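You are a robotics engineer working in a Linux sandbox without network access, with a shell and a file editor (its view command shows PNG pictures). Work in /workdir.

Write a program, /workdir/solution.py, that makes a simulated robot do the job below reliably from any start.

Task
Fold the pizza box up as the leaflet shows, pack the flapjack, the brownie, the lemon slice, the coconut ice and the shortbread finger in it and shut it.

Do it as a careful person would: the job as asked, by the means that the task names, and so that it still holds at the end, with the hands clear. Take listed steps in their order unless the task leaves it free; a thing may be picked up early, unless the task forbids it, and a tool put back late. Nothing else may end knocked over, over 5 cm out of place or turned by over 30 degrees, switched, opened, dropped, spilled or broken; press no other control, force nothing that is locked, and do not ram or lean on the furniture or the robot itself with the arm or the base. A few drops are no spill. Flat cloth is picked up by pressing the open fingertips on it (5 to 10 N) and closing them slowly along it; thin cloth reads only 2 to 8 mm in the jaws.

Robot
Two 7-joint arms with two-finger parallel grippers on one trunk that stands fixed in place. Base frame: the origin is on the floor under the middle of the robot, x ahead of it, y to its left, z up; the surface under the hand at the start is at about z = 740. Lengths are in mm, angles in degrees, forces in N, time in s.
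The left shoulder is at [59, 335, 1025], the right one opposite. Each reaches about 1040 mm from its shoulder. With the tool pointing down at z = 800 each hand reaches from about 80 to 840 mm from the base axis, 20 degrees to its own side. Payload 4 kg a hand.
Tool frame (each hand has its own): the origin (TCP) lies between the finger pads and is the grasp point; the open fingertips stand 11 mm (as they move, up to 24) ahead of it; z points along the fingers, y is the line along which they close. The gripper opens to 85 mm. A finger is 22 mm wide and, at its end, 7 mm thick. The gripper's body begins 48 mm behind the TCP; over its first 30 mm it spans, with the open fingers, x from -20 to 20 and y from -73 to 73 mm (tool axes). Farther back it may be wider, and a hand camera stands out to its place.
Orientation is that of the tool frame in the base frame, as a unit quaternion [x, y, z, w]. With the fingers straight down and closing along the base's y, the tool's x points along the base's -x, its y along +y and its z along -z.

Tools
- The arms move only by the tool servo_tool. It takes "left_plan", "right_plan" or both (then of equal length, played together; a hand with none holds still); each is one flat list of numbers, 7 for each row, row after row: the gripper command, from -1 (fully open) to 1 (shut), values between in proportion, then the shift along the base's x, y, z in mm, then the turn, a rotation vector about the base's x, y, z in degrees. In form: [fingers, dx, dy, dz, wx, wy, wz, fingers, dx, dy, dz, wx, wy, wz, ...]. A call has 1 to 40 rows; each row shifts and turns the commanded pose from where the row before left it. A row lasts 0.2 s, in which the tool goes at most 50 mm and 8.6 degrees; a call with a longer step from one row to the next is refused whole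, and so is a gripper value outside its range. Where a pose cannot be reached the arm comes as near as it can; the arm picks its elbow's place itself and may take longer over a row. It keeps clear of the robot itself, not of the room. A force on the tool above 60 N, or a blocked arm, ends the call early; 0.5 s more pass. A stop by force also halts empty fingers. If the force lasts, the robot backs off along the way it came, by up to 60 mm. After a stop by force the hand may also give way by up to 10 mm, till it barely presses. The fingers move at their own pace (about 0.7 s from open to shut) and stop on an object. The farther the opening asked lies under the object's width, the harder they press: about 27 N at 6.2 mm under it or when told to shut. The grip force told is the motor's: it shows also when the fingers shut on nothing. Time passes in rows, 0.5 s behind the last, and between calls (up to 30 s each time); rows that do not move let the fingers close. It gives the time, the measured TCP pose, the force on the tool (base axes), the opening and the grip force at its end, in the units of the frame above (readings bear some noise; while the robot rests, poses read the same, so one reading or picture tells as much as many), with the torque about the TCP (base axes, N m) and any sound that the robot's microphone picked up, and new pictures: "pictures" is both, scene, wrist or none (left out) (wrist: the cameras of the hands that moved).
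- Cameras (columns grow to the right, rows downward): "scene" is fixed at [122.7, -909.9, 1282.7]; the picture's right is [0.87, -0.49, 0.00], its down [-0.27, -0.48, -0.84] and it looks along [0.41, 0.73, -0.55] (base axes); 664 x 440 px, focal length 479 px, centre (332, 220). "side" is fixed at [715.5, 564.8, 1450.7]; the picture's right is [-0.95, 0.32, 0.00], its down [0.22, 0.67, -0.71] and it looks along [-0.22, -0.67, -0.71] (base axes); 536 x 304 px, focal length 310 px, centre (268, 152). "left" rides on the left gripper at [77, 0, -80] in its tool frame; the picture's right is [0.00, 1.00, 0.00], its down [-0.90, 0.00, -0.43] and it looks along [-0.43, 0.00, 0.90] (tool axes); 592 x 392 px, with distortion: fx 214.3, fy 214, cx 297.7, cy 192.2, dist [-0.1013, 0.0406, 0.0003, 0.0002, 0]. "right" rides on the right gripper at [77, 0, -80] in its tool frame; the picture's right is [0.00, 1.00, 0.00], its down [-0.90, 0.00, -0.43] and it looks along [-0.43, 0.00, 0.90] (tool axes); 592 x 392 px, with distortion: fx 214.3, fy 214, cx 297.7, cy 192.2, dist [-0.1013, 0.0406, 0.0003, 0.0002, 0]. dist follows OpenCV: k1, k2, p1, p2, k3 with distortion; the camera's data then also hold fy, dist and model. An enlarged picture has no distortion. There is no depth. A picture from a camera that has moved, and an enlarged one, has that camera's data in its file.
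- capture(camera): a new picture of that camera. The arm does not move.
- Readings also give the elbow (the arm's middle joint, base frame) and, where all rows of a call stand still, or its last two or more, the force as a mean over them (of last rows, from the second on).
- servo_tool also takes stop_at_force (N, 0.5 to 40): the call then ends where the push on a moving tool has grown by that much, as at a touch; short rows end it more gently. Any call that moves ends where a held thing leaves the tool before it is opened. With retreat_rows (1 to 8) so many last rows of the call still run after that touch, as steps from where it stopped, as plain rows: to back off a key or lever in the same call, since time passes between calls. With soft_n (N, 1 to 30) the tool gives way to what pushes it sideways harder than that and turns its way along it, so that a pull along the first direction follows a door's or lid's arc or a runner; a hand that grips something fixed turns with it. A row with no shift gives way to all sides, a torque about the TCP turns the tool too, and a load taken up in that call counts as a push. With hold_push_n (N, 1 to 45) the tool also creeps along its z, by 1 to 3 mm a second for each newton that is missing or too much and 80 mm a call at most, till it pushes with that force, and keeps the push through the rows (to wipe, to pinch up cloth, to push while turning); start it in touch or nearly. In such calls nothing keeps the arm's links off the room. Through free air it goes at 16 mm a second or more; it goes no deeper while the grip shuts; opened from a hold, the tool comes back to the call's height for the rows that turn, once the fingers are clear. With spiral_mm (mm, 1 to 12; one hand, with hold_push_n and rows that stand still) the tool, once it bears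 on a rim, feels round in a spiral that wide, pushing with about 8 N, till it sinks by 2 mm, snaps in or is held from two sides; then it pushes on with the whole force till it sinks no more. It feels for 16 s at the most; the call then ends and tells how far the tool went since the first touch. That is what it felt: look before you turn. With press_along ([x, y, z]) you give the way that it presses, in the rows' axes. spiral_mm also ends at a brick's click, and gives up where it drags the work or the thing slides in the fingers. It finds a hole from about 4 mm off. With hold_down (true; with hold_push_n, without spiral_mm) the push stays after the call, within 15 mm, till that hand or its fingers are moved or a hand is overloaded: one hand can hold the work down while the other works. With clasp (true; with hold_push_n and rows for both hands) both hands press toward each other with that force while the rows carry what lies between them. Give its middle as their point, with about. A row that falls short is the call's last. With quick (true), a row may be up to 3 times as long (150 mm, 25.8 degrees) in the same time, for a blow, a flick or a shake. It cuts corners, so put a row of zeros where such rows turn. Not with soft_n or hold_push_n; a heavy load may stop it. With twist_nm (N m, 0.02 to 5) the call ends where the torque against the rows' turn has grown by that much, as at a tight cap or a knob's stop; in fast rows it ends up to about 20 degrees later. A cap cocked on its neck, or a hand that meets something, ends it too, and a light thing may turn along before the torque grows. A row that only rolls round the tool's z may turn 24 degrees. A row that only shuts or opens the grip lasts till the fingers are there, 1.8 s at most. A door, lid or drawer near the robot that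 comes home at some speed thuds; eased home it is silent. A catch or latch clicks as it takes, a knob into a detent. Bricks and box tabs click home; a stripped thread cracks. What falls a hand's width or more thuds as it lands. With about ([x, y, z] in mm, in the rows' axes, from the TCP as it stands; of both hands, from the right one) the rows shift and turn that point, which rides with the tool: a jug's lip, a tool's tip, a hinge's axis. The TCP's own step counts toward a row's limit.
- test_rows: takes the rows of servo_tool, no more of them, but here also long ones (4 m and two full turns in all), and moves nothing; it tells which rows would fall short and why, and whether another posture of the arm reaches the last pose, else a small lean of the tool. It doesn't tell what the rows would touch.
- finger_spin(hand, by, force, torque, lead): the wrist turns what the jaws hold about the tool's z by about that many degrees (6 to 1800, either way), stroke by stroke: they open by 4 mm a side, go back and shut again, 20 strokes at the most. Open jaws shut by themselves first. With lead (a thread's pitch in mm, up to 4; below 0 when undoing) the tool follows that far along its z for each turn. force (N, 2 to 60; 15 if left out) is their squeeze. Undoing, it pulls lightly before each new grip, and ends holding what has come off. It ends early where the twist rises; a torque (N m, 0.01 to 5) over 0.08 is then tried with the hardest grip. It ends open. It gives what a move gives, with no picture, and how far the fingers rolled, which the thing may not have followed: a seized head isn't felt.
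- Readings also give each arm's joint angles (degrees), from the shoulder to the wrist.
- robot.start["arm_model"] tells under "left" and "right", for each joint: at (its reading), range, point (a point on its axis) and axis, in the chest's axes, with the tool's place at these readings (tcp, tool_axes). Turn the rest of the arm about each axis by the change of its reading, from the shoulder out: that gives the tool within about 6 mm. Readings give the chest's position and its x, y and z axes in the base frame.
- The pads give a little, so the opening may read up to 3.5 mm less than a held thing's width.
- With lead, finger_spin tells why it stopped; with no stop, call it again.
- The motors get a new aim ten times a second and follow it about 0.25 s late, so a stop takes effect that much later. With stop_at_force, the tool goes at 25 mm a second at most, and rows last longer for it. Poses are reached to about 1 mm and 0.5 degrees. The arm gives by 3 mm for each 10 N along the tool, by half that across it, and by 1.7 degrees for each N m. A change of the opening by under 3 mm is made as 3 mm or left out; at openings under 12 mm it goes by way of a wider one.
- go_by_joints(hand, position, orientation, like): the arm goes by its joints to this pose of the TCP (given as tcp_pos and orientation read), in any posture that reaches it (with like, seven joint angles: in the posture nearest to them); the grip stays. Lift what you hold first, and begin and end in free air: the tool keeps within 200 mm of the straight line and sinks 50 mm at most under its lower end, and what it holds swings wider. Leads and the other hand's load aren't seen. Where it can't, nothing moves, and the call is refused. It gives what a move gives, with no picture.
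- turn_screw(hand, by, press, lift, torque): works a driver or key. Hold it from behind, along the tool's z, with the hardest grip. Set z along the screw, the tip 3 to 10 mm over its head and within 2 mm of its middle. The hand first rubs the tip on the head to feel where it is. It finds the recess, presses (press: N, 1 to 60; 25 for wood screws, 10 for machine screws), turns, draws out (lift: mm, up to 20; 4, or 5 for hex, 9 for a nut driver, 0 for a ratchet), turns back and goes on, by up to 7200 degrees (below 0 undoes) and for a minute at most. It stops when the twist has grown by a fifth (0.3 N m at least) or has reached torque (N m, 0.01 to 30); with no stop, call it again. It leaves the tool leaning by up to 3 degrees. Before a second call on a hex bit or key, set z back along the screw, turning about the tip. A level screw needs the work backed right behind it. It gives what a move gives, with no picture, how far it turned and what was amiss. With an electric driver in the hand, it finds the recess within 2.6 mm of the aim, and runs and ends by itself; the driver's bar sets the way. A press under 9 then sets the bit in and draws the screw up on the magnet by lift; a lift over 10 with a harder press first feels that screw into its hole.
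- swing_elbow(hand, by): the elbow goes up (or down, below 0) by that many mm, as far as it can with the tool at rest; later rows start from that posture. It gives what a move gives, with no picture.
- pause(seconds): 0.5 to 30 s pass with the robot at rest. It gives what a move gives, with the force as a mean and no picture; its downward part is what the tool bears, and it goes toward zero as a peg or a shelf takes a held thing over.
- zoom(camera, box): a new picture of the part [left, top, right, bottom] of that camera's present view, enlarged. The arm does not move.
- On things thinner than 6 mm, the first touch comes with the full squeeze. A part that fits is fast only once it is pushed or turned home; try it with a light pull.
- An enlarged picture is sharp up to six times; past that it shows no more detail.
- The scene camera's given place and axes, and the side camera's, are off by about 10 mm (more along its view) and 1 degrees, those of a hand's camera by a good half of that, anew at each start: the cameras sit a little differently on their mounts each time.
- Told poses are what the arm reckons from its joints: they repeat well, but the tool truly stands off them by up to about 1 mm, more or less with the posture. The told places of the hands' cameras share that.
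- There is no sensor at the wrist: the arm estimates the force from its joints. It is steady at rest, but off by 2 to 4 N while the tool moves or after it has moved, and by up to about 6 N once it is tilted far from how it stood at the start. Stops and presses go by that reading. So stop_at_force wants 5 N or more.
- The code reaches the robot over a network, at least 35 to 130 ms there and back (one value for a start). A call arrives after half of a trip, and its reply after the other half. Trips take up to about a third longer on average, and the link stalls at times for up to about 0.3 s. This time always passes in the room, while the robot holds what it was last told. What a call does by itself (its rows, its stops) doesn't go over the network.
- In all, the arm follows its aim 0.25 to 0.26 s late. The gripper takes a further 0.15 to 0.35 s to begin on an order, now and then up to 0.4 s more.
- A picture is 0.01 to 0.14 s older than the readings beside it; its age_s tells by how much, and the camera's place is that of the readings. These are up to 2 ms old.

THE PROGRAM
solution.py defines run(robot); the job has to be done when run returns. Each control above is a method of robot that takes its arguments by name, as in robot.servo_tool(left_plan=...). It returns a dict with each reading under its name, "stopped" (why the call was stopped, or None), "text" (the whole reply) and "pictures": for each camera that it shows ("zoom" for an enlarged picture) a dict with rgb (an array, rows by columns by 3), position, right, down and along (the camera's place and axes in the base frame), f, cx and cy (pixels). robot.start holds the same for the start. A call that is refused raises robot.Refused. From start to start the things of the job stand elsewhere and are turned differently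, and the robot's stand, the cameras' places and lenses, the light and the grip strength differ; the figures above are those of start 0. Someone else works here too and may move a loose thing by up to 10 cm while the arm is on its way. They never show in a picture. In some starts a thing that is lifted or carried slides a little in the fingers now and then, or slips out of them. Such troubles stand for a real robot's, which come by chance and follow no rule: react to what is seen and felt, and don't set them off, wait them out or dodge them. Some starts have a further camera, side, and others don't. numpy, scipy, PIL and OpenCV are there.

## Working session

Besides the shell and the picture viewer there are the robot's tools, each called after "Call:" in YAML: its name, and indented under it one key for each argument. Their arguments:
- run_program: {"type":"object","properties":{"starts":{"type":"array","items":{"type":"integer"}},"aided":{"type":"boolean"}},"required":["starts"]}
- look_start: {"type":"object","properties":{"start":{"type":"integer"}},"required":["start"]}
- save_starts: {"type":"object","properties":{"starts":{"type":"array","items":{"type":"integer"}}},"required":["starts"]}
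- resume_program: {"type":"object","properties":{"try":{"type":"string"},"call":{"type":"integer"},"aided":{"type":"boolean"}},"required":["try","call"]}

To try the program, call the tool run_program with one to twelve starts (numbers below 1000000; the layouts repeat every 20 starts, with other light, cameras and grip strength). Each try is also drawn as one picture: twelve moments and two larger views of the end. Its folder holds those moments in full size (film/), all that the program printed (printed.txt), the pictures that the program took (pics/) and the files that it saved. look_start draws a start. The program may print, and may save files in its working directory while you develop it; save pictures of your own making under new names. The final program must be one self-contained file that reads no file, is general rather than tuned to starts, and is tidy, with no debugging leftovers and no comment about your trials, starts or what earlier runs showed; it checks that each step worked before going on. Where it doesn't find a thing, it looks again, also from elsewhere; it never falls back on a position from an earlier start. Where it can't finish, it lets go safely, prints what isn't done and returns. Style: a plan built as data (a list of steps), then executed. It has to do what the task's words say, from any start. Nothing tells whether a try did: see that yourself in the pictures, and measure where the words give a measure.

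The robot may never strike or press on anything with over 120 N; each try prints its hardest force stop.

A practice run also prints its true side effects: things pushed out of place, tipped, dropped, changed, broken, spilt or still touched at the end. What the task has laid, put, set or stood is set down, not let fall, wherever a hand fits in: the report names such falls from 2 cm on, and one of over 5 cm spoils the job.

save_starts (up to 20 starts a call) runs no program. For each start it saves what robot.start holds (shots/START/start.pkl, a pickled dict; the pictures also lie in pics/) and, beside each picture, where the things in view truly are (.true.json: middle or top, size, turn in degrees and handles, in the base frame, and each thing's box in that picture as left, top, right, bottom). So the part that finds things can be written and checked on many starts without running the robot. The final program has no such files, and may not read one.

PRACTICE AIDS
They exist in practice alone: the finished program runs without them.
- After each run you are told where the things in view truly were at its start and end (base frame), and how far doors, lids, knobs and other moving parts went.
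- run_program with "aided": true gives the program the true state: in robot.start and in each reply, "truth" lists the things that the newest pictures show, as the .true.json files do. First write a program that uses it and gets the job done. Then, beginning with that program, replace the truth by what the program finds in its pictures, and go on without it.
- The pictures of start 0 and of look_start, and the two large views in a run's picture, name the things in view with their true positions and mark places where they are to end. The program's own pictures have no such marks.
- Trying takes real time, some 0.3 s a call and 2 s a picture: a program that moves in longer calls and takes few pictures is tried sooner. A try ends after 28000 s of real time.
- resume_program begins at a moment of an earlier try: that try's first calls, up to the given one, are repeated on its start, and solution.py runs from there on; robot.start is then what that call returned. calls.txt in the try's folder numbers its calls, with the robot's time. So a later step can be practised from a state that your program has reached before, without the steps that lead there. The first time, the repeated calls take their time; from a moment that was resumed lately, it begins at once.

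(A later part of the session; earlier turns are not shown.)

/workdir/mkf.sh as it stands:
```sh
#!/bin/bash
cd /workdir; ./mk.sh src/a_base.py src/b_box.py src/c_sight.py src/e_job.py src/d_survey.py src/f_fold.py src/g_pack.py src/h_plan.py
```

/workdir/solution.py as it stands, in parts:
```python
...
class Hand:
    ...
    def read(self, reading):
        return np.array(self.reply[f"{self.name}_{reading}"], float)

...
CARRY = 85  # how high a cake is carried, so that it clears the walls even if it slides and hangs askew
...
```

```bash
cd /workdir; sed -n '/^slide the box back/,$p' runs/092_start57/log.txt | grep -v "gap" | cut -c1-130
```

```text
slide the box back onto the table @293 j3 -15 -38
   [299] box 271,-312/179.9 d=[-2. 38. -0.] q=371/0.98  BW=18
pack the flapjack @315 j3 11 -48
   [318] flap misfit 1.12 d=[1.5 0.2 2. ] err=[ 1.  -0.2]
   [320] flap misfit 0.96 d=[ 0.  -0.2  0.2] err=[ 1.  -0.5]
   [322] grip w 31.9 f 1.3
   [323] stop: stopped in row 11 (left hand): the held thing left the tool; the commanded pose is now the
   [340] cakes br 559,269 m1.4 e2 co 552,32 m1.7 e1 fl 342,-11 m1.9 e0 le 491,138 m2.1 e1 sh 316,231 m2.1 e1
   [342] flap misfit 1.05 d=[-2.   0.5  2.5] err=[-2.   0.5]
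   [344] flap misfit 0.91 d=[0.5 0.5 0.2] err=[-1.5  1. ]
   [346] grip w 31.7 f 1.9
   [354] flap misfit 1.54 d=[-0.8 -1.2  2.2] err=[-1.1 -1. ]
pack the brownie @354 j3 -14 -47
   [356] brow misfit 1.02 d=[-0.2  0.5  0. ] err=[-0.5 -1.5]
   [358] brow misfit 1.22 d=[-0.8  0.  -0.8] err=[-1.3 -1.5]
   [360] grip w 41.6 f 1.0
   [368] brow misfit 2.07 d=[0.5 1.8 0.2] err=[-0.8  0.7]
pack the lemon slice @368 j3 -12 -47
   [370] lemo misfit 1.89 d=[-1.5 -0.5  0.2] err=[-1. -1.]
   [372] lemo misfit 1.32 d=[-1.   0.5  0. ] err=[-2.  -0.5]
   [374] stop: stopped in row 6 (left hand): the held thing left the tool; the commanded pose is now the 
   [374] grip w 40.7 f 0.1
   [375] grip w 31.7 f 1.9
   [383] lemo misfit 1.28 d=[-0.2  0.5  0.2] err=[-0.7 -0.2]
pack the coconut ice @383 j3 -12 -47
   [385] coco misfit 1.05 d=[-0.5  0.5  1.2] err=[-0.  1.]
   [387] coco misfit 1.22 d=[0.2 0.2 0.5] err=[0.2 1.2]
   [389] stop: stopped in row 6 (left hand): the held thing left the tool; the commanded pose is now the 
   [389] grip w 43.1 f 1.1
   [390] grip w 41.6 f 0.8
   [398] coco misfit 0.84 d=[0.2 1.8 1.5] err=[0.1 0.5]
pack the shortbread finger @398 j3 -13 -47
   [400] shor misfit 1.98 d=[ 1.8 -1.2 -0.5] err=[ 1.7 -0.5]
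   [402] shor misfit 1.89 d=[-0.8 -0.8  1. ] err=[ 1.  -1.2]
   [404] grip w 25.5 f 1.4
   [412] shor misfit 0.98 d=[ 0.2 -0.2 -1.2] err=[-0.5 -0.8]
bring the box between the hands @412 j3 22 -47
shut the lid @427 j3 6 -49
   [436] WEAK press 6.9 of 12
   [449] box 457,-115/164.5 d=[3. 5. 0.] q=404/1.00  BW=90(91) LID=86(91)
end 449 785.9 real 1065
```

```bash
cd /workdir
grep -H -B3 -A3 "stop: stopped in row \([7-9]\|1[0-9]\) " runs/0[678]*/log.txt | sed 's/runs\///; s/\/log.txt//' | cut -c1-135; cat dev/drop.py; grep -n "" runs/079_start23/log.txt | grep -v "gap" | cut -c1-150 | head -60
```

```text
067_start7-pack the flapjack @292
067_start7-   [294] flap misfit 0.89 d=[0.2 0.  1.5] err=[-0.5 -1.2]
067_start7-   [296] grip w 31.7 f 1.4
067_start7:   [297] stop: stopped in row 15 (left hand): the held thing left the tool; the commanded pose is now the
067_start7-   [305] flap misfit 1.44 d=[-0.5 -1.5  2. ] err=[-1.6 -1.4]
067_start7-pack the brownie @305
067_start7-   [307] brow misfit 1.12 d=[-1.2  0.   1. ] err=[ 0.  -1.8]
--
072_start9-pack the lemon slice @375 j3 -48 -40
072_start9-   [377] lemo misfit 1.61 d=[-0.8  0.   0.2] err=[-0.5  0.5]
072_start9-   [379] grip w 32.0 f 1.4
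072_start9:   [380] stop: stopped in row 10 (left hand): the held thing left the tool; the commanded pose is now the
072_start9-   [388] lemo misfit 1.39 d=[-0.8  0.5 -0.2] err=[-0.9  0.7]
072_start9-pack the coconut ice @388 j3 -46 -40
072_start9-   [390] coco misfit 1.32 d=[-0.8  0.2  0. ] err=[-0.7  0. ]
--
076_start19-   [394] coco misfit 0.90 d=[ 1.2 -1.  -0.2] 
076_start19-   [396] coco misfit 1.04 d=[ 0.5 -0.5 -0.5] 
076_start19-   [398] grip w 40.5 f 1.8
076_start19:   [399] stop: stopped in row 7 (left hand): the held thing left the tool; the commanded pose is now the 
076_start19-   [407] coco misfit 0.94 d=[-0.2  1.5  1.5] 
076_start19-pack the shortbread finger @407 j3 -13 -36
076_start19-   [409] shor misfit 1.45 d=[ 0.   1.  -0.5] 
--
076_start31-   [382] brow misfit 1.58 d=[-1.5  1.8  1.5] 
076_start31-   [384] brow misfit 1.54 d=[-0.2  0.  -1. ] 
076_start31-   [386] grip w 41.6 f 2.0
076_start31:   [387] stop: stopped in row 8 (left hand): the held thing left the tool; the commanded pose is now the 
076_start31-   [395] brow misfit 2.40 d=[-3.8 -3.2 11.2] 
076_start31-pack the lemon slice @395 j3 -9 -35
076_start31-   [397] lemo misfit 1.41 d=[-2.8 -0.2  0.5] 
# test only: open the fingers part of the way to the slot, once for each cake
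SHARES=dict(zip(SIZES,DROPS)); _carry=carry
def carry(job,over_slot):
    name=SPY[0].step[9:]; hand=job.left; share=SHARES.pop(name,None)
    if share is not None:
        goal=over_slot(CARRY); start=vec(*hand.place[:2],goal.place[2]); w=hand.width
        if share<0:  # this far inside the front wall
            ys=[job.box.local(start+(goal.place-start)*t+20*goal.axes[:,2])[1] for t in (0,1)]; share=(-93-share-100-ys[0])/(ys[1]-ys[0])
        hand.travel(Pose(start+(goal.place-start)*share,goal.axes if share>0.5 else hand.axes,w),goal.place[2]-TABLE)
        hand.grip(w+10); hand.grip(w); job.robot.capture(camera='left'); job.robot.capture(camera='right'); job.robot.capture(camera='scene')
        t=SPY[0].T.get(name); log('   DROP',name,t and (job.box.local(vec(*t['centre'])),t['tilt']))
    return _carry(job,over_slot)
STOP='pack the shortbread finger'
1:pack the flapjack @331 j3 6 -41
2:   [333] flap misfit 0.87 d=[0.2 0.  3.5] err=[-0.  -0.5]
3:   [335] flap misfit 0.92 d=[-0.5 -1.  -2.5] err=[-0.5 -1.5]
4:   [337] grip w 30.0 f 3.9
5:   DROP flapjack (array([ -45.8, -289.8,    9. ]), 180)
6:   [360] cakes fl 480,89 m1.3 e1 br 417,48 m1.2 e2 co 351,-32 m1.2 e2 le 649,90 m1.4 e1 sh 538,82 m1.6 e1
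7:   [362] flap misfit 1.00 d=[-0.8 -0.5  0.5] err=[-1.  -1.2]
8:   [364] flap misfit 1.07 d=[-0.2 -0.2  0. ] err=[-1.3 -1.5]
9:   [366] stop: stopped in row 6 (left hand): the held thing left the tool; the commanded pose is now the 
10:   [366] grip w 40.8 f 0.2
11:   [367] grip w 30.0 f 3.2
12:   [375] flap misfit 1.59 d=[-1.2 -0.5 -0.8] err=[-1.8 -1.2]
13:pack the brownie @375 j3 -16 -41
14:   [377] brow misfit 1.76 d=[-2.   0.   0.2] err=[-1.  -1.2]
15:   [379] brow misfit 1.79 d=[-0.8  0.8  0.2] err=[-1.8 -0.5]
16:   [381] grip w 41.6 f 1.9
17:   DROP brownie (array([35.4, 54.2, 13. ]), 0)
18:   [403] cakes co 351,-33 m1.2 e2 le 649,90 m1.4 e2 sh 540,83 m1.6 e1 br 398,-256 m1.8 e3
19:   [405] brow misfit 2.53 d=[-5.   2.5 -6.8] err=[-6.3  0. ]
20:   [407] brow misfit 2.53 d=[4.  0.2 3.2] err=[-2.3  0.2]
21:   [409] grip w 40.8 f 4.5
22:   [412] box 437,-201/180.5 d=[ 3. -1.  0.] q=316/0.99 
23:   [417] brow misfit 2.50 d=[-6.5  1.5 -1.2] err=[-2.9 -1.5]
24:pack the lemon slice @417 j3 -11 -41
25:   [419] lemo misfit 1.42 d=[-4.  -0.5  0.8] err=[-3.3 -2. ]
26:   [421] lemo misfit 1.25 d=[2.2 2.  0.8] err=[-1.  0.]
27:   [423] grip w 30.4 f 2.9
28:   DROP lemon slice (array([-59.3, -49.2,  32. ]), 90)
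29:   [432] box 434,-200/180.6 d=[-3.  1.  0.] q=351/1.00 
30:   [446] cakes co 351,-33 m1.2 e2 sh 540,82 m1.6 e2
31:   [448] cakes co 351,-32 m1.2 e2 sh 540,83 m1.6 e1
32:   [450] cakes co 352,-33 m1.2 e2 le 498,-165 m2.6 e14 sh 540,83 m1.6 e1
33:   [452] lemo misfit 3.26 d=[13.2  7.  17.8] err=[15.7 -7.2]
34:   [460] cakes co 351,-32 m1.1 e2 sh 539,83 m1.7 e1
35:   [462] cakes co 351,-32 m1.2 e2 sh 540,83 m1.6 e1
36:   [464] cakes co 352,-32 m1.1 e2 le 497,-171 m2.6 e20 sh 540,83 m1.6 e1
37:   [467] lemo misfit 3.29 d=[16.2 11.2 11.5] err=[17.2 -9. ]
38:   [475] cakes co 351,-33 m1.2 e2 sh 540,82 m1.6 e2
39:   [477] cakes co 351,-32 m1.2 e2 sh 540,83 m1.6 e1
40:   [479] cakes co 351,-33 m1.2 e2 le 502,-156 m2.8 e8 sh 540,83 m1.6 e1
41:   [481] lemo misfit 2.43 d=[-13.2   7.5  17.2] err=[-7.   2.5]
42:   [483] lemo misfit 2.38 d=[ 1.8 -5.8 -9.7] err=[-5.3 -3.2]
43:   [485] lemo misfit 2.45 d=[-12.2   2.2   0.5] err=[-17.5  -1. ]
44:   [493] cakes co 351,-33 m1.2 e3 sh 540,83 m1.6 e1
45:   [495] cakes co 351,-32 m1.2 e2 sh 539,83 m1.6 e1
46:   [497] cakes co 351,-33 m1.2 e2 le 498,-166 m2.7 e15 sh 540,83 m1.6 e1
47:   [499] lemo misfit 3.28 d=[12.   8.2 20.5] err=[14.5 -6.2]
48:   [507] cakes co 351,-33 m1.2 e2 sh 540,83 m1.6 e1
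49:   [509] cakes co 351,-32 m1.2 e2 sh 540,83 m1.6 e1
50:   [511] cakes co 351,-33 m1.2 e2 le 503,-151 m3.0 e7 sh 540,83 m1.6 e1
51:   [513] lemo misfit 2.21 d=[  6.5   4.2 -20.5] err=[13.2  4.2]
52:   WITHDRAW the lemon slice does not stay in its place
53:   [514] left hand : row 5 (row 5: joint 4, 6 at its end (1 is at the shoulder); short by 19.0 mm and 0.0 degrees)
54:   [521] lemo misfit 2.50 d=[-26.2  -7.    9.8] err=[-13.   -2.8]
55:   [523] lemo misfit 2.37 d=[  8.8  -0.2 -13. ] err=[-4.3 -3. ]
56:   [525] lemo misfit 2.48 d=[-2.5  4.5 13.3] err=[-6.8  1.5]
57:   [527] lemo misfit 2.33 d=[  1.   -6.  -11.2] err=[-5.8 -4.5]
58:   [529] lemo misfit 2.39 d=[-11.8   3.5  -1.2] err=[-17.5  -1. ]
59:   [537] cakes co 351,-32 m1.2 e2 le 499,-166 m2.6 e15 sh 539,83 m1.6 e1
60:   [539] lemo misfit 3.27 d=[15.2 -2.2 -6.8] err=[ 18.  -16.8]
```

```bash
cd /workdir && ./mkf.sh && wc -l solution.py && ls src keep && cat mkf.sh
```

```text
1582 solution.py
keep:
cakes.pkl
common.py
e1.py
e2.py
e3.py
e4.py
e5.py
final_080.py
final_090.py
k1.py
kin.py
lib.py
o2.py
o3.py
o4.py
ortho.py
p1.py
p2.py
p3.py
p4.py
p5.py
p6.py
r.py
sol_078.py

src:
a_base.py
b_box.py
c_sight.py
d_survey.py
e_job.py
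f_fold.py
g_pack.py
h_plan.py
#!/bin/bash
cd /workdir; ./mk.sh src/a_base.py src/b_box.py src/c_sight.py src/e_job.py src/d_survey.py src/f_fold.py src/g_pack.py src/h_plan.py
```

```bash
cd /workdir && cat src/g_pack.py src/h_plan.py
```

```text
# ---------------------------------------------------------------------------------------------
# Packing
# ---------------------------------------------------------------------------------------------

GIVES = (3, 3.8)  # how much narrower than a cake the jaws are told to go: enough to carry it, too little to spoil it
CARRY = 85  # how high a cake is carried, so that it clears the walls even if it slides and hangs askew
PLAY = 14  # how much wider than a cake the jaws come down over it


def grasp_pose(cake, azimuth, lean, width, height=0.0):
    """Jaws round a cake with the camera towards `azimuth` and the wrist leaning away from it."""
    ahead = spin(azimuth)[:, 0]
    axes = tool_axes(lean * np.cross(ahead, UP), azimuth)
    tip = vec(cake.x, cake.y, cake.z + 2.5 + 11 * sin(lean) + height) + 7 * sin(lean) * ahead
    return Pose(tip - tip_length(width) * axes[:, 2], axes, width)


def choose_grasp(job, cake, lean, across_length):
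    """The camera's azimuth and the width of the best grasp: in reach, with room for the fingers."""
    others = [cv2.convexHull(other.corners()[:, :2].astype(np.float32))
              for other in job.cakes.values() if other.name != cake.name]
    choices = []
    for quarter in range(4):
        azimuth, width = cake.yaw + 90 * quarter, cake.size[1 - quarter % 2]
        pose = grasp_pose(cake, azimuth, lean, width)
        fingers = [vec(cake.x, cake.y, 0) + spin(azimuth) @ (x, side * (width / 2 + y), 0)
                   for x in (-11, 0, 11) for y in (0, PLAY / 2 + 7) for side in (-1, 1)]
        room = min(10, job.box.room_inside(fingers) if cake.z > TABLE else job.box.gap(fingers),
                   *(-cv2.pointPolygonTest(hull, (x, y), True) for hull in others for x, y, _ in fingers))
        reach = np.linalg.norm(pose.place - WRIST_BACK * pose.axes[:, 2] - SHOULDERS["left"])
        strain = abs(reach - np.clip(reach, REACH[0] + 15, REACH[1]))
        strain += 0.02 * abs(job.left.roll(pose.place, pose.axes) - 290)
        misfit = abs(width - cake.size[0 if across_length else 1])
        if width + PLAY <= 85:
            choices.append((strain + 8 * max(3 - room, 0) - 0.2 * room + min(3 * misfit, 25), azimuth, width))
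    return min(choices)[1:]


def is_gripping(hand):
    """Whether a cake is in the jaws. Its push is small and the reading noisy, so a low one is taken again."""
    for _ in range(4):
        if hand.read("grasp_force") >= 0.4:
            return True
        hand.move(Pose())
    return False


def reach_cake(job, name, lean, across_length):
    """Bring the open jaws down round a cake, looking on the way whether it is still there. Returns the grasp."""
    hand = job.left
    for attempt in range(6):
        cake = job.cakes[name]
        azimuth, width = choose_grasp(job, cake, lean, across_length)
        job.travel(hand, replace(grasp_pose(cake, azimuth, lean, width, 75), width=width + PLAY), over_lid=False)
        if spot_cake(job, name):
            azimuth += job.cakes[name].yaw - cake.yaw
            cake = job.cakes[name]
            down = replace(grasp_pose(cake, azimuth, lean, width), width=width + PLAY)
            hand.move(down.shifted(28 * UP).slow(3))
            if spot_cake(job, name, play=5):
                hand.move(down.slow(3))
                return azimuth, width
        if job.cakes[name] is cake or attempt == 3:
            count_cakes(job)
    raise Failed(f"the {name} does not stay in its place")


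def take(hand, width):
    """Close the jaws gently on a cake of this width, and a little farther if they don't feel it."""
    for give in GIVES:
        hand.grip(width - give, rows=5)
        if is_gripping(hand):
            return True
        hand.grip(width + 8)
    return False


def carry(job, over_slot):
    """Take the gripped cake over its slot and lower it. Tells whether it stayed in the jaws."""
    hand = job.left
    for _ in range(3):
        hand.travel(over_slot(CARRY), over_slot(CARRY).place[2] - TABLE)
        job.glance()
        if not job.box.is_at(job.goal, 25):
            raise Failed("the box has been moved")
        if np.linalg.norm(over_slot(CARRY).place - hand.place) < 8:
            break
    for path in ([over_slot(CARRY), over_slot(26).slow(4)], [over_slot(16), over_slot(0.7).slow(3)]):
        if not is_gripping(hand):
            return False
        hand.move(*path)
    return True


def is_in_slot(box, cake, slot):
    """Whether a cake leaves room for the others, and for the lid's wings and flap."""
    corners = np.array([box.local(corner)[:2] for corner in cake.corners()])
    return bool(np.linalg.norm(corners.mean(axis=0) - slot) < 12 and np.all(np.abs(corners - (0, 5)) < (80, 83)))


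def pack(job, name, slot, azimuth, lean, across_length=False):
    """Carry a cake to its slot in the box and set it down there."""
    hand, box = job.left, job.box
    job.travel(job.right, job.lookout(job.right, (0, 70, 0)))
    grasp, width = reach_cake(job, name, lean, across_length)
    cake, picked_at = job.cakes[name], Pose(hand.place + 0.7 * UP, hand.axes, rows=10)

    def in_slot():
        x, y, z = box.point(*slot, CARD)
        return replace(cake, x=x, y=y, z=z, yaw=cake.yaw + box.yaw + azimuth - grasp)

    def over_slot(height):
        return replace(grasp_pose(in_slot(), box.yaw + azimuth, lean, width, height), width=hand.width)

    try:
        arrived = take(hand, width) and carry(job, over_slot)
    except Failed:  # the cake is set down where it came from
        arrived = False
        hand.travel(replace(picked_at, width=hand.width), over_slot(CARRY).place[2] - TABLE)
    hand.grip(width + 8)
    hand.move(Pose(vec(*hand.place[:2], TABLE + 105), rows=2))
    if arrived:
        job.cakes[name] = in_slot()
    if not (arrived and spot_cake(job, name, limit=WORST_MISFIT)):
        count_cakes(job)
    if arrived and is_in_slot(box, job.cakes[name], slot):
        job.packed.add(name)
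    return name in job.packed


# ---------------------------------------------------------------------------------------------
# The plan
# ---------------------------------------------------------------------------------------------

@dataclass(frozen=True)
class Step:
    """An action done under a hold. It has worked if it doesn't say otherwise and the creases in
    `angles` are then seen within their bounds, with `close_up` also from where the action ended."""
    name: str
    action: Callable
    arguments: tuple = ()
    hold: Hold = None
    angles: dict = field(default_factory=dict)
    tries: int = 3
    close_up: bool = False


def at_least(angle, *names):
    return {name: (angle, 180) for name in names}


SIDE_OUT = Site(105, -290, least_x=343, play=4)
FRONT_OUT = Site(48, -285, spread=0.55)
TO_PACK = Site(100, -200, least_x=435, room=45, play=10)
TO_SHUT = Site(120, -120, least_x=455, play=14, yaw=165)

PLAN = [
    Step("find the blank", find_blank, tries=1),
    Step("measure the cameras and the table's edge", calibrate),
    Step("find the cakes", count_cakes),
    Step("bring the blank to the edge", drag, (SIDE_OUT,), tries=6),
    Step("raise the right side", fold_flap, ("right side", 100, 0.5), BY_RIGHT, at_least(35, "right side"),
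         close_up=True),
    Step("break the far creases", break_far_creases, (), ON_FAR_CORNER, at_least(9, "left side", "left lid wing"),
         close_up=True),
    Step("set the right side upright", fold_flap, ("right side", 150, 10), BY_RIGHT, at_least(78, "right side")),
    Step("raise the left side", fold_flap, ("left side", 100, 0.5), BY_LEFT, at_least(35, "left side")),
    Step("set the left side upright", fold_flap, ("left side", 150, 10), BY_LEFT, at_least(78, "left side")),
    Step("fold the back ears in", fold_ears, ("back", 143, 3), BY_LEFT,
         at_least(65, "left back ear", "right back ear")),
    Step("fold the front ears in", fold_ears, ("front", 143, 3), BY_RIGHT,
         at_least(70, "left front ear", "right front ear")),
    Step("bring the front panels over the edge", drag, (FRONT_OUT,), tries=6),
    Step("raise the front wall", raise_front_wall, (), BY_RIGHT, at_least(25, "front wall")),
    Step("roll the inner wall down and lock it", roll_inner_wall, (), BY_RIGHT, at_least(80, "front wall"), tries=4),
    Step("bring the lid's wing over the edge", slide, (FRONT_OUT,)),
    Step("press the back ears home", fold_ears, ("back", 160, 6), BY_LEFT,
         at_least(85, "left back ear", "right back ear")),
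    Step("raise the back wall", raise_back_wall, (), BY_LEFT, at_least(12, "back wall")),
    Step("fold the left wing", fold_flap, ("left lid wing", 110, 1), ON_LID, at_least(42, "left lid wing")),
    Step("fold the right wing", fold_flap, ("right lid wing", 110, 1), ON_LID, at_least(42, "right lid wing"),
         close_up=True),
    Step("raise the lid's flap", fold_flap, ("lid flap", 100, 0.5), ON_LID, at_least(35, "lid flap")),
    Step("fold the lid's flap over", fold_flap, ("lid flap", 174, 10), ON_LID, at_least(92, "lid flap")),
    Step("slide the box back onto the table", slide, (TO_PACK,)),
    Step("pack the flapjack", pack, ("flapjack", (-36, 42), 90, 20), tries=5),
    Step("pack the brownie", pack, ("brownie", (36, 54), 90, 20), tries=5),
    Step("pack the lemon slice", pack, ("lemon slice", (-36, -34), 90, 10), tries=5),
    Step("pack the coconut ice", pack, ("coconut ice", (36, -52), 90, 10, True), tries=5),
    Step("pack the shortbread finger", pack, ("shortbread finger", (36, -1), 180, 15), tries=5),
    Step("bring the box between the hands", slide, (TO_SHUT,)),
    Step("shut the lid", shut_lid, (), ON_FRONT_WALL, {"back wall": (80, 100), "lid": (82, 100)}),
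]


def perform(job, step, placing=None):
    """Do a step. If the box has left the site where the step `placing` put it, put it back first."""
    reason = "it did not come out right"
    for attempt in range(step.tries):
        try:
            job.take_hold(step.hold)
            if placing and not job.box.is_at(job.goal, placing.arguments[0].play + (2 if attempt else 12)):
                perform(job, placing)
                job.take_hold(step.hold)
            worked = step.action(job, *step.arguments) is not False
            if step.angles:
                job.look(job.views() if step.close_up else ())
        except Failed as trouble:
            worked, reason = False, str(trouble)
            job.withdraw()
            job.box.doubts.update(dict.fromkeys(step.angles, 30))
            job.look()
        if worked and all(low <= job.box.angles[name] <= high for name, (low, high) in step.angles.items()):
            return
    raise Failed(reason)


def run(robot):
    job, placing = Job(robot), None
    for index, step in enumerate(PLAN):
        places = step.action in (drag, slide)
        try:
            perform(job, step, None if places else placing)
        except (Failed, robot.Refused) as trouble:
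            print(f"Could not {step.name}: {trouble}.")
            print("Not done:", "; ".join(later.name for later in PLAN[index:]))
            job.withdraw()
            return
        placing = step if places else placing
    print("The box is folded, packed and shut.")
```

```bash
cd /workdir && cp solution.py keep/final_093.py && python -m pyflakes solution.py 2>/dev/null; python -c "import ast;ast.parse(open('solution.py').read())"; grep -n "open(\|pickle\|truth" solution.py
```

```text
(no output)
```

Call:
run_program:
  starts: [50,51,53,54,56,59,61,62,63,64,77,72]

```text
start 50: the program ran to its end; ended at 842 s after 532 calls; force stops 0; side effects: none; picture: runs/093_start50/film.png
truly, at the start (base frame, mm): pizza box middle [458.0, -170.0, 741.0], turned 153.0 degrees; flapjack middle [393.0, 170.0, 749.0], turned -42.0 degrees; pizza box inside top [457.0, -172.0, 743.0], turned 153.0 degrees; brownie middle [550.0, 292.0, 750.0], turned -74.0 degrees; lemon slice middle [474.0, 190.0, 750.0], turned -171.0 degrees; coconut ice middle [618.0, 43.0, 750.0], turned -21.0 degrees; shortbread finger middle [614.0, 189.0, 748.0], turned -52.0 degrees; pizza box left side middle [561.0, -223.0, 741.0], turned to 0.0 degrees (shut 90.0, open 0.0); pizza box front wall middle [514.0, -63.0, 741.0], turned to -0.0 degrees (shut 90.0, open 0.0); pizza box left front ear middle [617.0, -115.0, 741.0], turned to -0.0 degrees (shut 90.0, open 0.0); pizza box wall top middle [526.0, -39.0, 741.0], turned to -0.0 degrees (shut 90.0, open 0.0); pizza box inner wall middle [539.0, -15.0, 741.0], turned to 0.0 degrees (shut 90.0, open 0.0); pizza box back wall middle [402.0, -277.0, 741.0], turned to -0.0 degrees (shut 90.0, open 0.0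); pizza box left back ear middle [505.0, -330.0, 741.0], turned to 0.0 degrees (shut 90.0, open 0.0); pizza box right side middle [355.0, -117.0, 741.0], turned to 0.0 degrees (shut 90.0, open 0.0); pizza box right front ear middle [412.0, -8.0, 741.0], turned to -0.0 degrees (shut 90.0, open 0.0)
truly, at the end (base frame, mm): pizza box middle [457.0, -117.0, 741.0], turned 165.0 degrees; flapjack middle [482.0, -169.0, 752.0], turned 75.0 degrees; pizza box inside top [457.0, -119.0, 743.0], turned 165.0 degrees; brownie middle [408.0, -160.0, 753.0], turned -104.0 degrees; lemon slice middle [501.0, -94.0, 753.0], turned 76.0 degrees; coconut ice middle [434.0, -60.0, 753.0], turned -15.0 degrees; shortbread finger middle [422.0, -109.0, 751.0], turned -15.0 degrees; pizza box wall top middle [481.0, -27.0, 790.0], turned to 75.9 degrees (shut 90.0, open 0.0); pizza box inner wall middle [480.0, -30.0, 768.0], turned to 103.0 degrees (shut 90.0, open 0.0); pizza box front wall middle [482.0, -24.0, 766.0], turned to 89.6 degrees (shut 90.0, open 0.0); pizza box lid flap middle [478.0, -38.0, 766.0], turned to 102.9 degrees (shut 90.0, open 0.0); pizza box right front ear middle [420.0, -11.0, 766.0], turned to 89.6 degrees (shut 90.0, open 0.0); pizza box back wall middle [433.0, -210.0, 766.0], turned to 90.7 degrees (shut 90.0, open 0.0); pizza box left front ear middle [541.0, -43.0, 766.0], turned to 89.6 degrees (shut 90.0, open 0.0); pizza box right back ear middle [371.0, -188.0, 766.0], turned to 96.9 degrees (shut 90.0, open 0.0); pizza box lid middle [456.0, -121.0, 787.0], turned to 90.6 degrees (shut 90.0, open 0.0)
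truly, parts that move: pizza box left side turns from 90 (shut) to 0 (open) degrees: 0 at the start, 0 to 146.6 on the way, 89.4 at the end; pizza box front wall turns from 90 (shut) to 0 (open) degrees: -0 at the start, -0 to 92.5 on the way, 89.6 at the end; pizza box left front ear turns from 90 (shut) to 0 (open) degrees: -0 at the start, -27.9 to 145.4 on the way, 89.6 at the end; pizza box wall top turns from 90 (shut) to 0 (open) degrees: -0 at the start, -0 to 79.3 on the way, 75.9 at the end; pizza box inner wall turns from 90 (shut) to 0 (open) degrees: 0 at the start, 0 to 109.3 on the way, 103 at the end; pizza box back wall turns from 90 (shut) to 0 (open) degrees: -0 at the start, -0.1 to 90.7 on the way, 90.7 at the end; pizza box left back ear turns from 90 (shut) to 0 (open) degrees: 0 at the start, -27.9 to 162.9 on the way, 95.6 at the end; pizza box right side turns from 90 (shut) to 0 (open) degrees: 0 at the start, 0 to 144.6 on the way, 89.4 at the end
The box is folded, packed and shut.

start 51: the program ran to its end; ended at 881 s after 540 calls; force stops 0; side effects: none; picture: runs/093_start51/film.png
truly, at the start (base frame, mm): pizza box middle [489.0, -180.0, 741.0], turned 148.0 degrees; flapjack middle [400.0, 201.0, 749.0], turned 163.0 degrees; pizza box inside top [488.0, -182.0, 743.0], turned 148.0 degrees; brownie middle [432.0, 289.0, 750.0], turned -68.0 degrees; lemon slice middle [582.0, 66.0, 750.0], turned -153.0 degrees; coconut ice middle [491.0, 73.0, 750.0], turned -70.0 degrees; shortbread finger middle [535.0, 316.0, 748.0], turned 137.0 degrees; pizza box right side middle [391.0, -118.0, 741.0], turned to 0.0 degrees (shut 90.0, open 0.0); pizza box right front ear middle [456.0, -15.0, 741.0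], turned to -0.0 degrees (shut 90.0, open 0.0); pizza box front wall middle [553.0, -78.0, 741.0], turned to -0.0 degrees (shut 90.0, open 0.0); pizza box wall top middle [568.0, -55.0, 741.0], turned to -0.0 degrees (shut 90.0, open 0.0); pizza box inner wall middle [582.0, -32.0, 741.0], turned to 0.0 degrees (shut 90.0, open 0.0); pizza box right back ear middle [327.0, -220.0, 741.0], turned to 0.0 degrees (shut 90.0, open 0.0); pizza box back wall middle [424.0, -282.0, 741.0], turned to -0.0 degrees (shut 90.0, open 0.0); pizza box left side middle [587.0, -242.0, 741.0], turned to 0.0 degrees (shut 90.0, open 0.0); pizza box left front ear middle [652.0, -138.0, 741.0], turned to -0.0 degrees (shut 90.0, open 0.0)
truly, at the end (base frame, mm): pizza box middle [457.0, -114.0, 741.0], turned 165.0 degrees; flapjack middle [501.0, -90.0, 752.0], turned 75.0 degrees; pizza box inside top [457.0, -116.0, 743.0], turned 165.0 degrees; brownie middle [408.0, -157.0, 753.0], turned -105.0 degrees; lemon slice middle [482.0, -164.0, 753.0], turned -105.0 degrees; coconut ice middle [435.0, -56.0, 753.0], turned -14.0 degrees; shortbread finger middle [424.0, -105.0, 751.0], turned 165.0 degrees; pizza box wall top middle [481.0, -24.0, 790.0], turned to 80.8 degrees (shut 90.0, open 0.0); pizza box front wall middle [482.0, -21.0, 766.0], turned to 89.5 degrees (shut 90.0, open 0.0); pizza box inner wall middle [480.0, -28.0, 767.0], turned to 98.3 degrees (shut 90.0, open 0.0); pizza box lid flap middle [478.0, -35.0, 765.0], turned to 102.9 degrees (shut 90.0, open 0.0); pizza box right front ear middle [420.0, -8.0, 766.0], turned to 89.6 degrees (shut 90.0, open 0.0); pizza box back wall middle [433.0, -208.0, 766.0], turned to 90.8 degrees (shut 90.0, open 0.0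); pizza box left front ear middle [541.0, -40.0, 766.0], turned to 89.6 degrees (shut 90.0, open 0.0); pizza box right back ear middle [372.0, -185.0, 766.0], turned to 97.6 degrees (shut 90.0, open 0.0); pizza box lid middle [456.0, -119.0, 787.0], turned to 90.9 degrees (shut 90.0, open 0.0)
truly, parts that move: pizza box right side turns from 90 (shut) to 0 (open) degrees: 0 at the start, 0 to 145.2 on the way, 89.5 at the end; pizza box right front ear turns from 90 (shut) to 0 (open) degrees: -0 at the start, -25.3 to 144.8 on the way, 89.6 at the end; pizza box front wall turns from 90 (shut) to 0 (open) degrees: -0 at the start, -0 to 92.5 on the way, 89.5 at the end; pizza box wall top turns from 90 (shut) to 0 (open) degrees: -0 at the start, -0 to 97.7 on the way, 80.8 at the end; pizza box inner wall turns from 90 (shut) to 0 (open) degrees: 0 at the start, 0 to 108.7 on the way, 98.3 at the end; pizza box right back ear turns from 90 (shut) to 0 (open) degrees: 0 at the start, -25.3 to 166.1 on the way, 97.6 at the end; pizza box back wall turns from 90 (shut) to 0 (open) degrees: -0 at the start, -0.2 to 90.8 on the way, 90.8 at the end; pizza box left side turns from 90 (shut) to 0 (open) degrees: 0 at the start, 0 to 146.6 on the way, 89.5 at the end
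The box is folded, packed and shut.

start 53: the program ran to its end; ended at 744 s after 422 calls; force stops 0; side effects: none; picture: runs/093_start53/film.png
truly, at the start (base frame, mm): pizza box middle [435.0, -145.0, 741.0], turned 177.0 degrees; flapjack middle [640.0, 50.0, 749.0], turned 48.0 degrees; pizza box inside top [435.0, -147.0, 743.0], turned 177.0 degrees; brownie middle [493.0, 167.0, 750.0], turned -26.0 degrees; lemon slice middle [651.0, 176.0, 750.0], turned 148.0 degrees; coconut ice middle [334.0, 249.0, 750.0], turned -22.0 degrees; shortbread finger middle [487.0, 269.0, 748.0], turned -49.0 degrees; pizza box left side middle [551.0, -152.0, 741.0], turned to 0.0 degrees (shut 90.0, open 0.0); pizza box left back ear middle [543.0, -272.0, 741.0], turned to 0.0 degrees (shut 90.0, open 0.0); pizza box back wall middle [428.0, -266.0, 741.0], turned to -0.0 degrees (shut 90.0, open 0.0); pizza box left front ear middle [558.0, -30.0, 741.0], turned to -0.0 degrees (shut 90.0, open 0.0); pizza box front wall middle [443.0, -25.0, 741.0], turned to -0.0 degrees (shut 90.0, open 0.0); box leaflet middle [763.0, -259.0, 873.0], turned -89.0 degrees; pizza box wall top middle [444.0, 3.0, 741.0], turned to -0.0 degrees (shut 90.0, open 0.0); pizza box right side middle [320.0, -138.0, 741.0], turned to 0.0 degrees (shut 90.0, open 0.0); pizza box left lid wing middle [527.0, -391.0, 741.0], turned to 0.0 degrees (shut 90.0, open 0.0)
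truly, at the end (base frame, mm): pizza box middle [456.0, -117.0, 741.0], turned 164.0 degrees; flapjack middle [481.0, -166.0, 752.0], turned 75.0 degrees; pizza box inside top [456.0, -118.0, 743.0], turned 164.0 degrees; brownie middle [409.0, -159.0, 753.0], turned -105.0 degrees; lemon slice middle [500.0, -94.0, 753.0], turned 75.0 degrees; coconut ice middle [436.0, -55.0, 753.0], turned -15.0 degrees; shortbread finger middle [420.0, -105.0, 751.0], turned -16.0 degrees; pizza box wall top middle [482.0, -27.0, 790.0], turned to 80.6 degrees (shut 90.0, open 0.0); pizza box front wall middle [482.0, -24.0, 766.0], turned to 89.5 degrees (shut 90.0, open 0.0); pizza box inner wall middle [480.0, -30.0, 767.0], turned to 98.4 degrees (shut 90.0, open 0.0); pizza box lid flap middle [479.0, -37.0, 766.0], turned to 100.9 degrees (shut 90.0, open 0.0); pizza box right front ear middle [421.0, -10.0, 766.0], turned to 89.6 degrees (shut 90.0, open 0.0); pizza box back wall middle [430.0, -209.0, 766.0], turned to 90.8 degrees (shut 90.0, open 0.0); pizza box left front ear middle [542.0, -44.0, 766.0], turned to 89.6 degrees (shut 90.0, open 0.0); pizza box right back ear middle [369.0, -186.0, 766.0], turned to 96.9 degrees (shut 90.0, open 0.0); pizza box lid middle [455.0, -121.0, 787.0], turned to 90.5 degrees (shut 90.0, open 0.0)
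truly, parts that move: pizza box left side turns from 90 (shut) to 0 (open) degrees: 0 at the start, 0 to 145.8 on the way, 89.4 at the end; pizza box left back ear turns from 90 (shut) to 0 (open) degrees: 0 at the start, -26.9 to 164.9 on the way, 96.7 at the end; pizza box back wall turns from 90 (shut) to 0 (open) degrees: -0 at the start, -0.2 to 90.8 on the way, 90.8 at the end; pizza box left front ear turns from 90 (shut) to 0 (open) degrees: -0 at the start, -26.9 to 147.7 on the way, 89.6 at the end; pizza box front wall turns from 90 (shut) to 0 (open) degrees: -0 at the start, -0 to 92.5 on the way, 89.5 at the end; pizza box wall top turns from 90 (shut) to 0 (open) degrees: -0 at the start, -0 to 98.4 on the way, 80.6 at the end; pizza box right side turns from 90 (shut) to 0 (open) degrees: 0 at the start, 0 to 145.6 on the way, 89.4 at the end; pizza box left lid wing turns from 90 (shut) to 0 (open) degrees: 0 at the start, -0.3 to 104.9 on the way, 87.7 at the end
The box is folded, packed and shut.

start 54: the program ran to its end; ended at 772 s after 461 calls; force stops 0; side effects: none; picture: runs/093_start54/film.png
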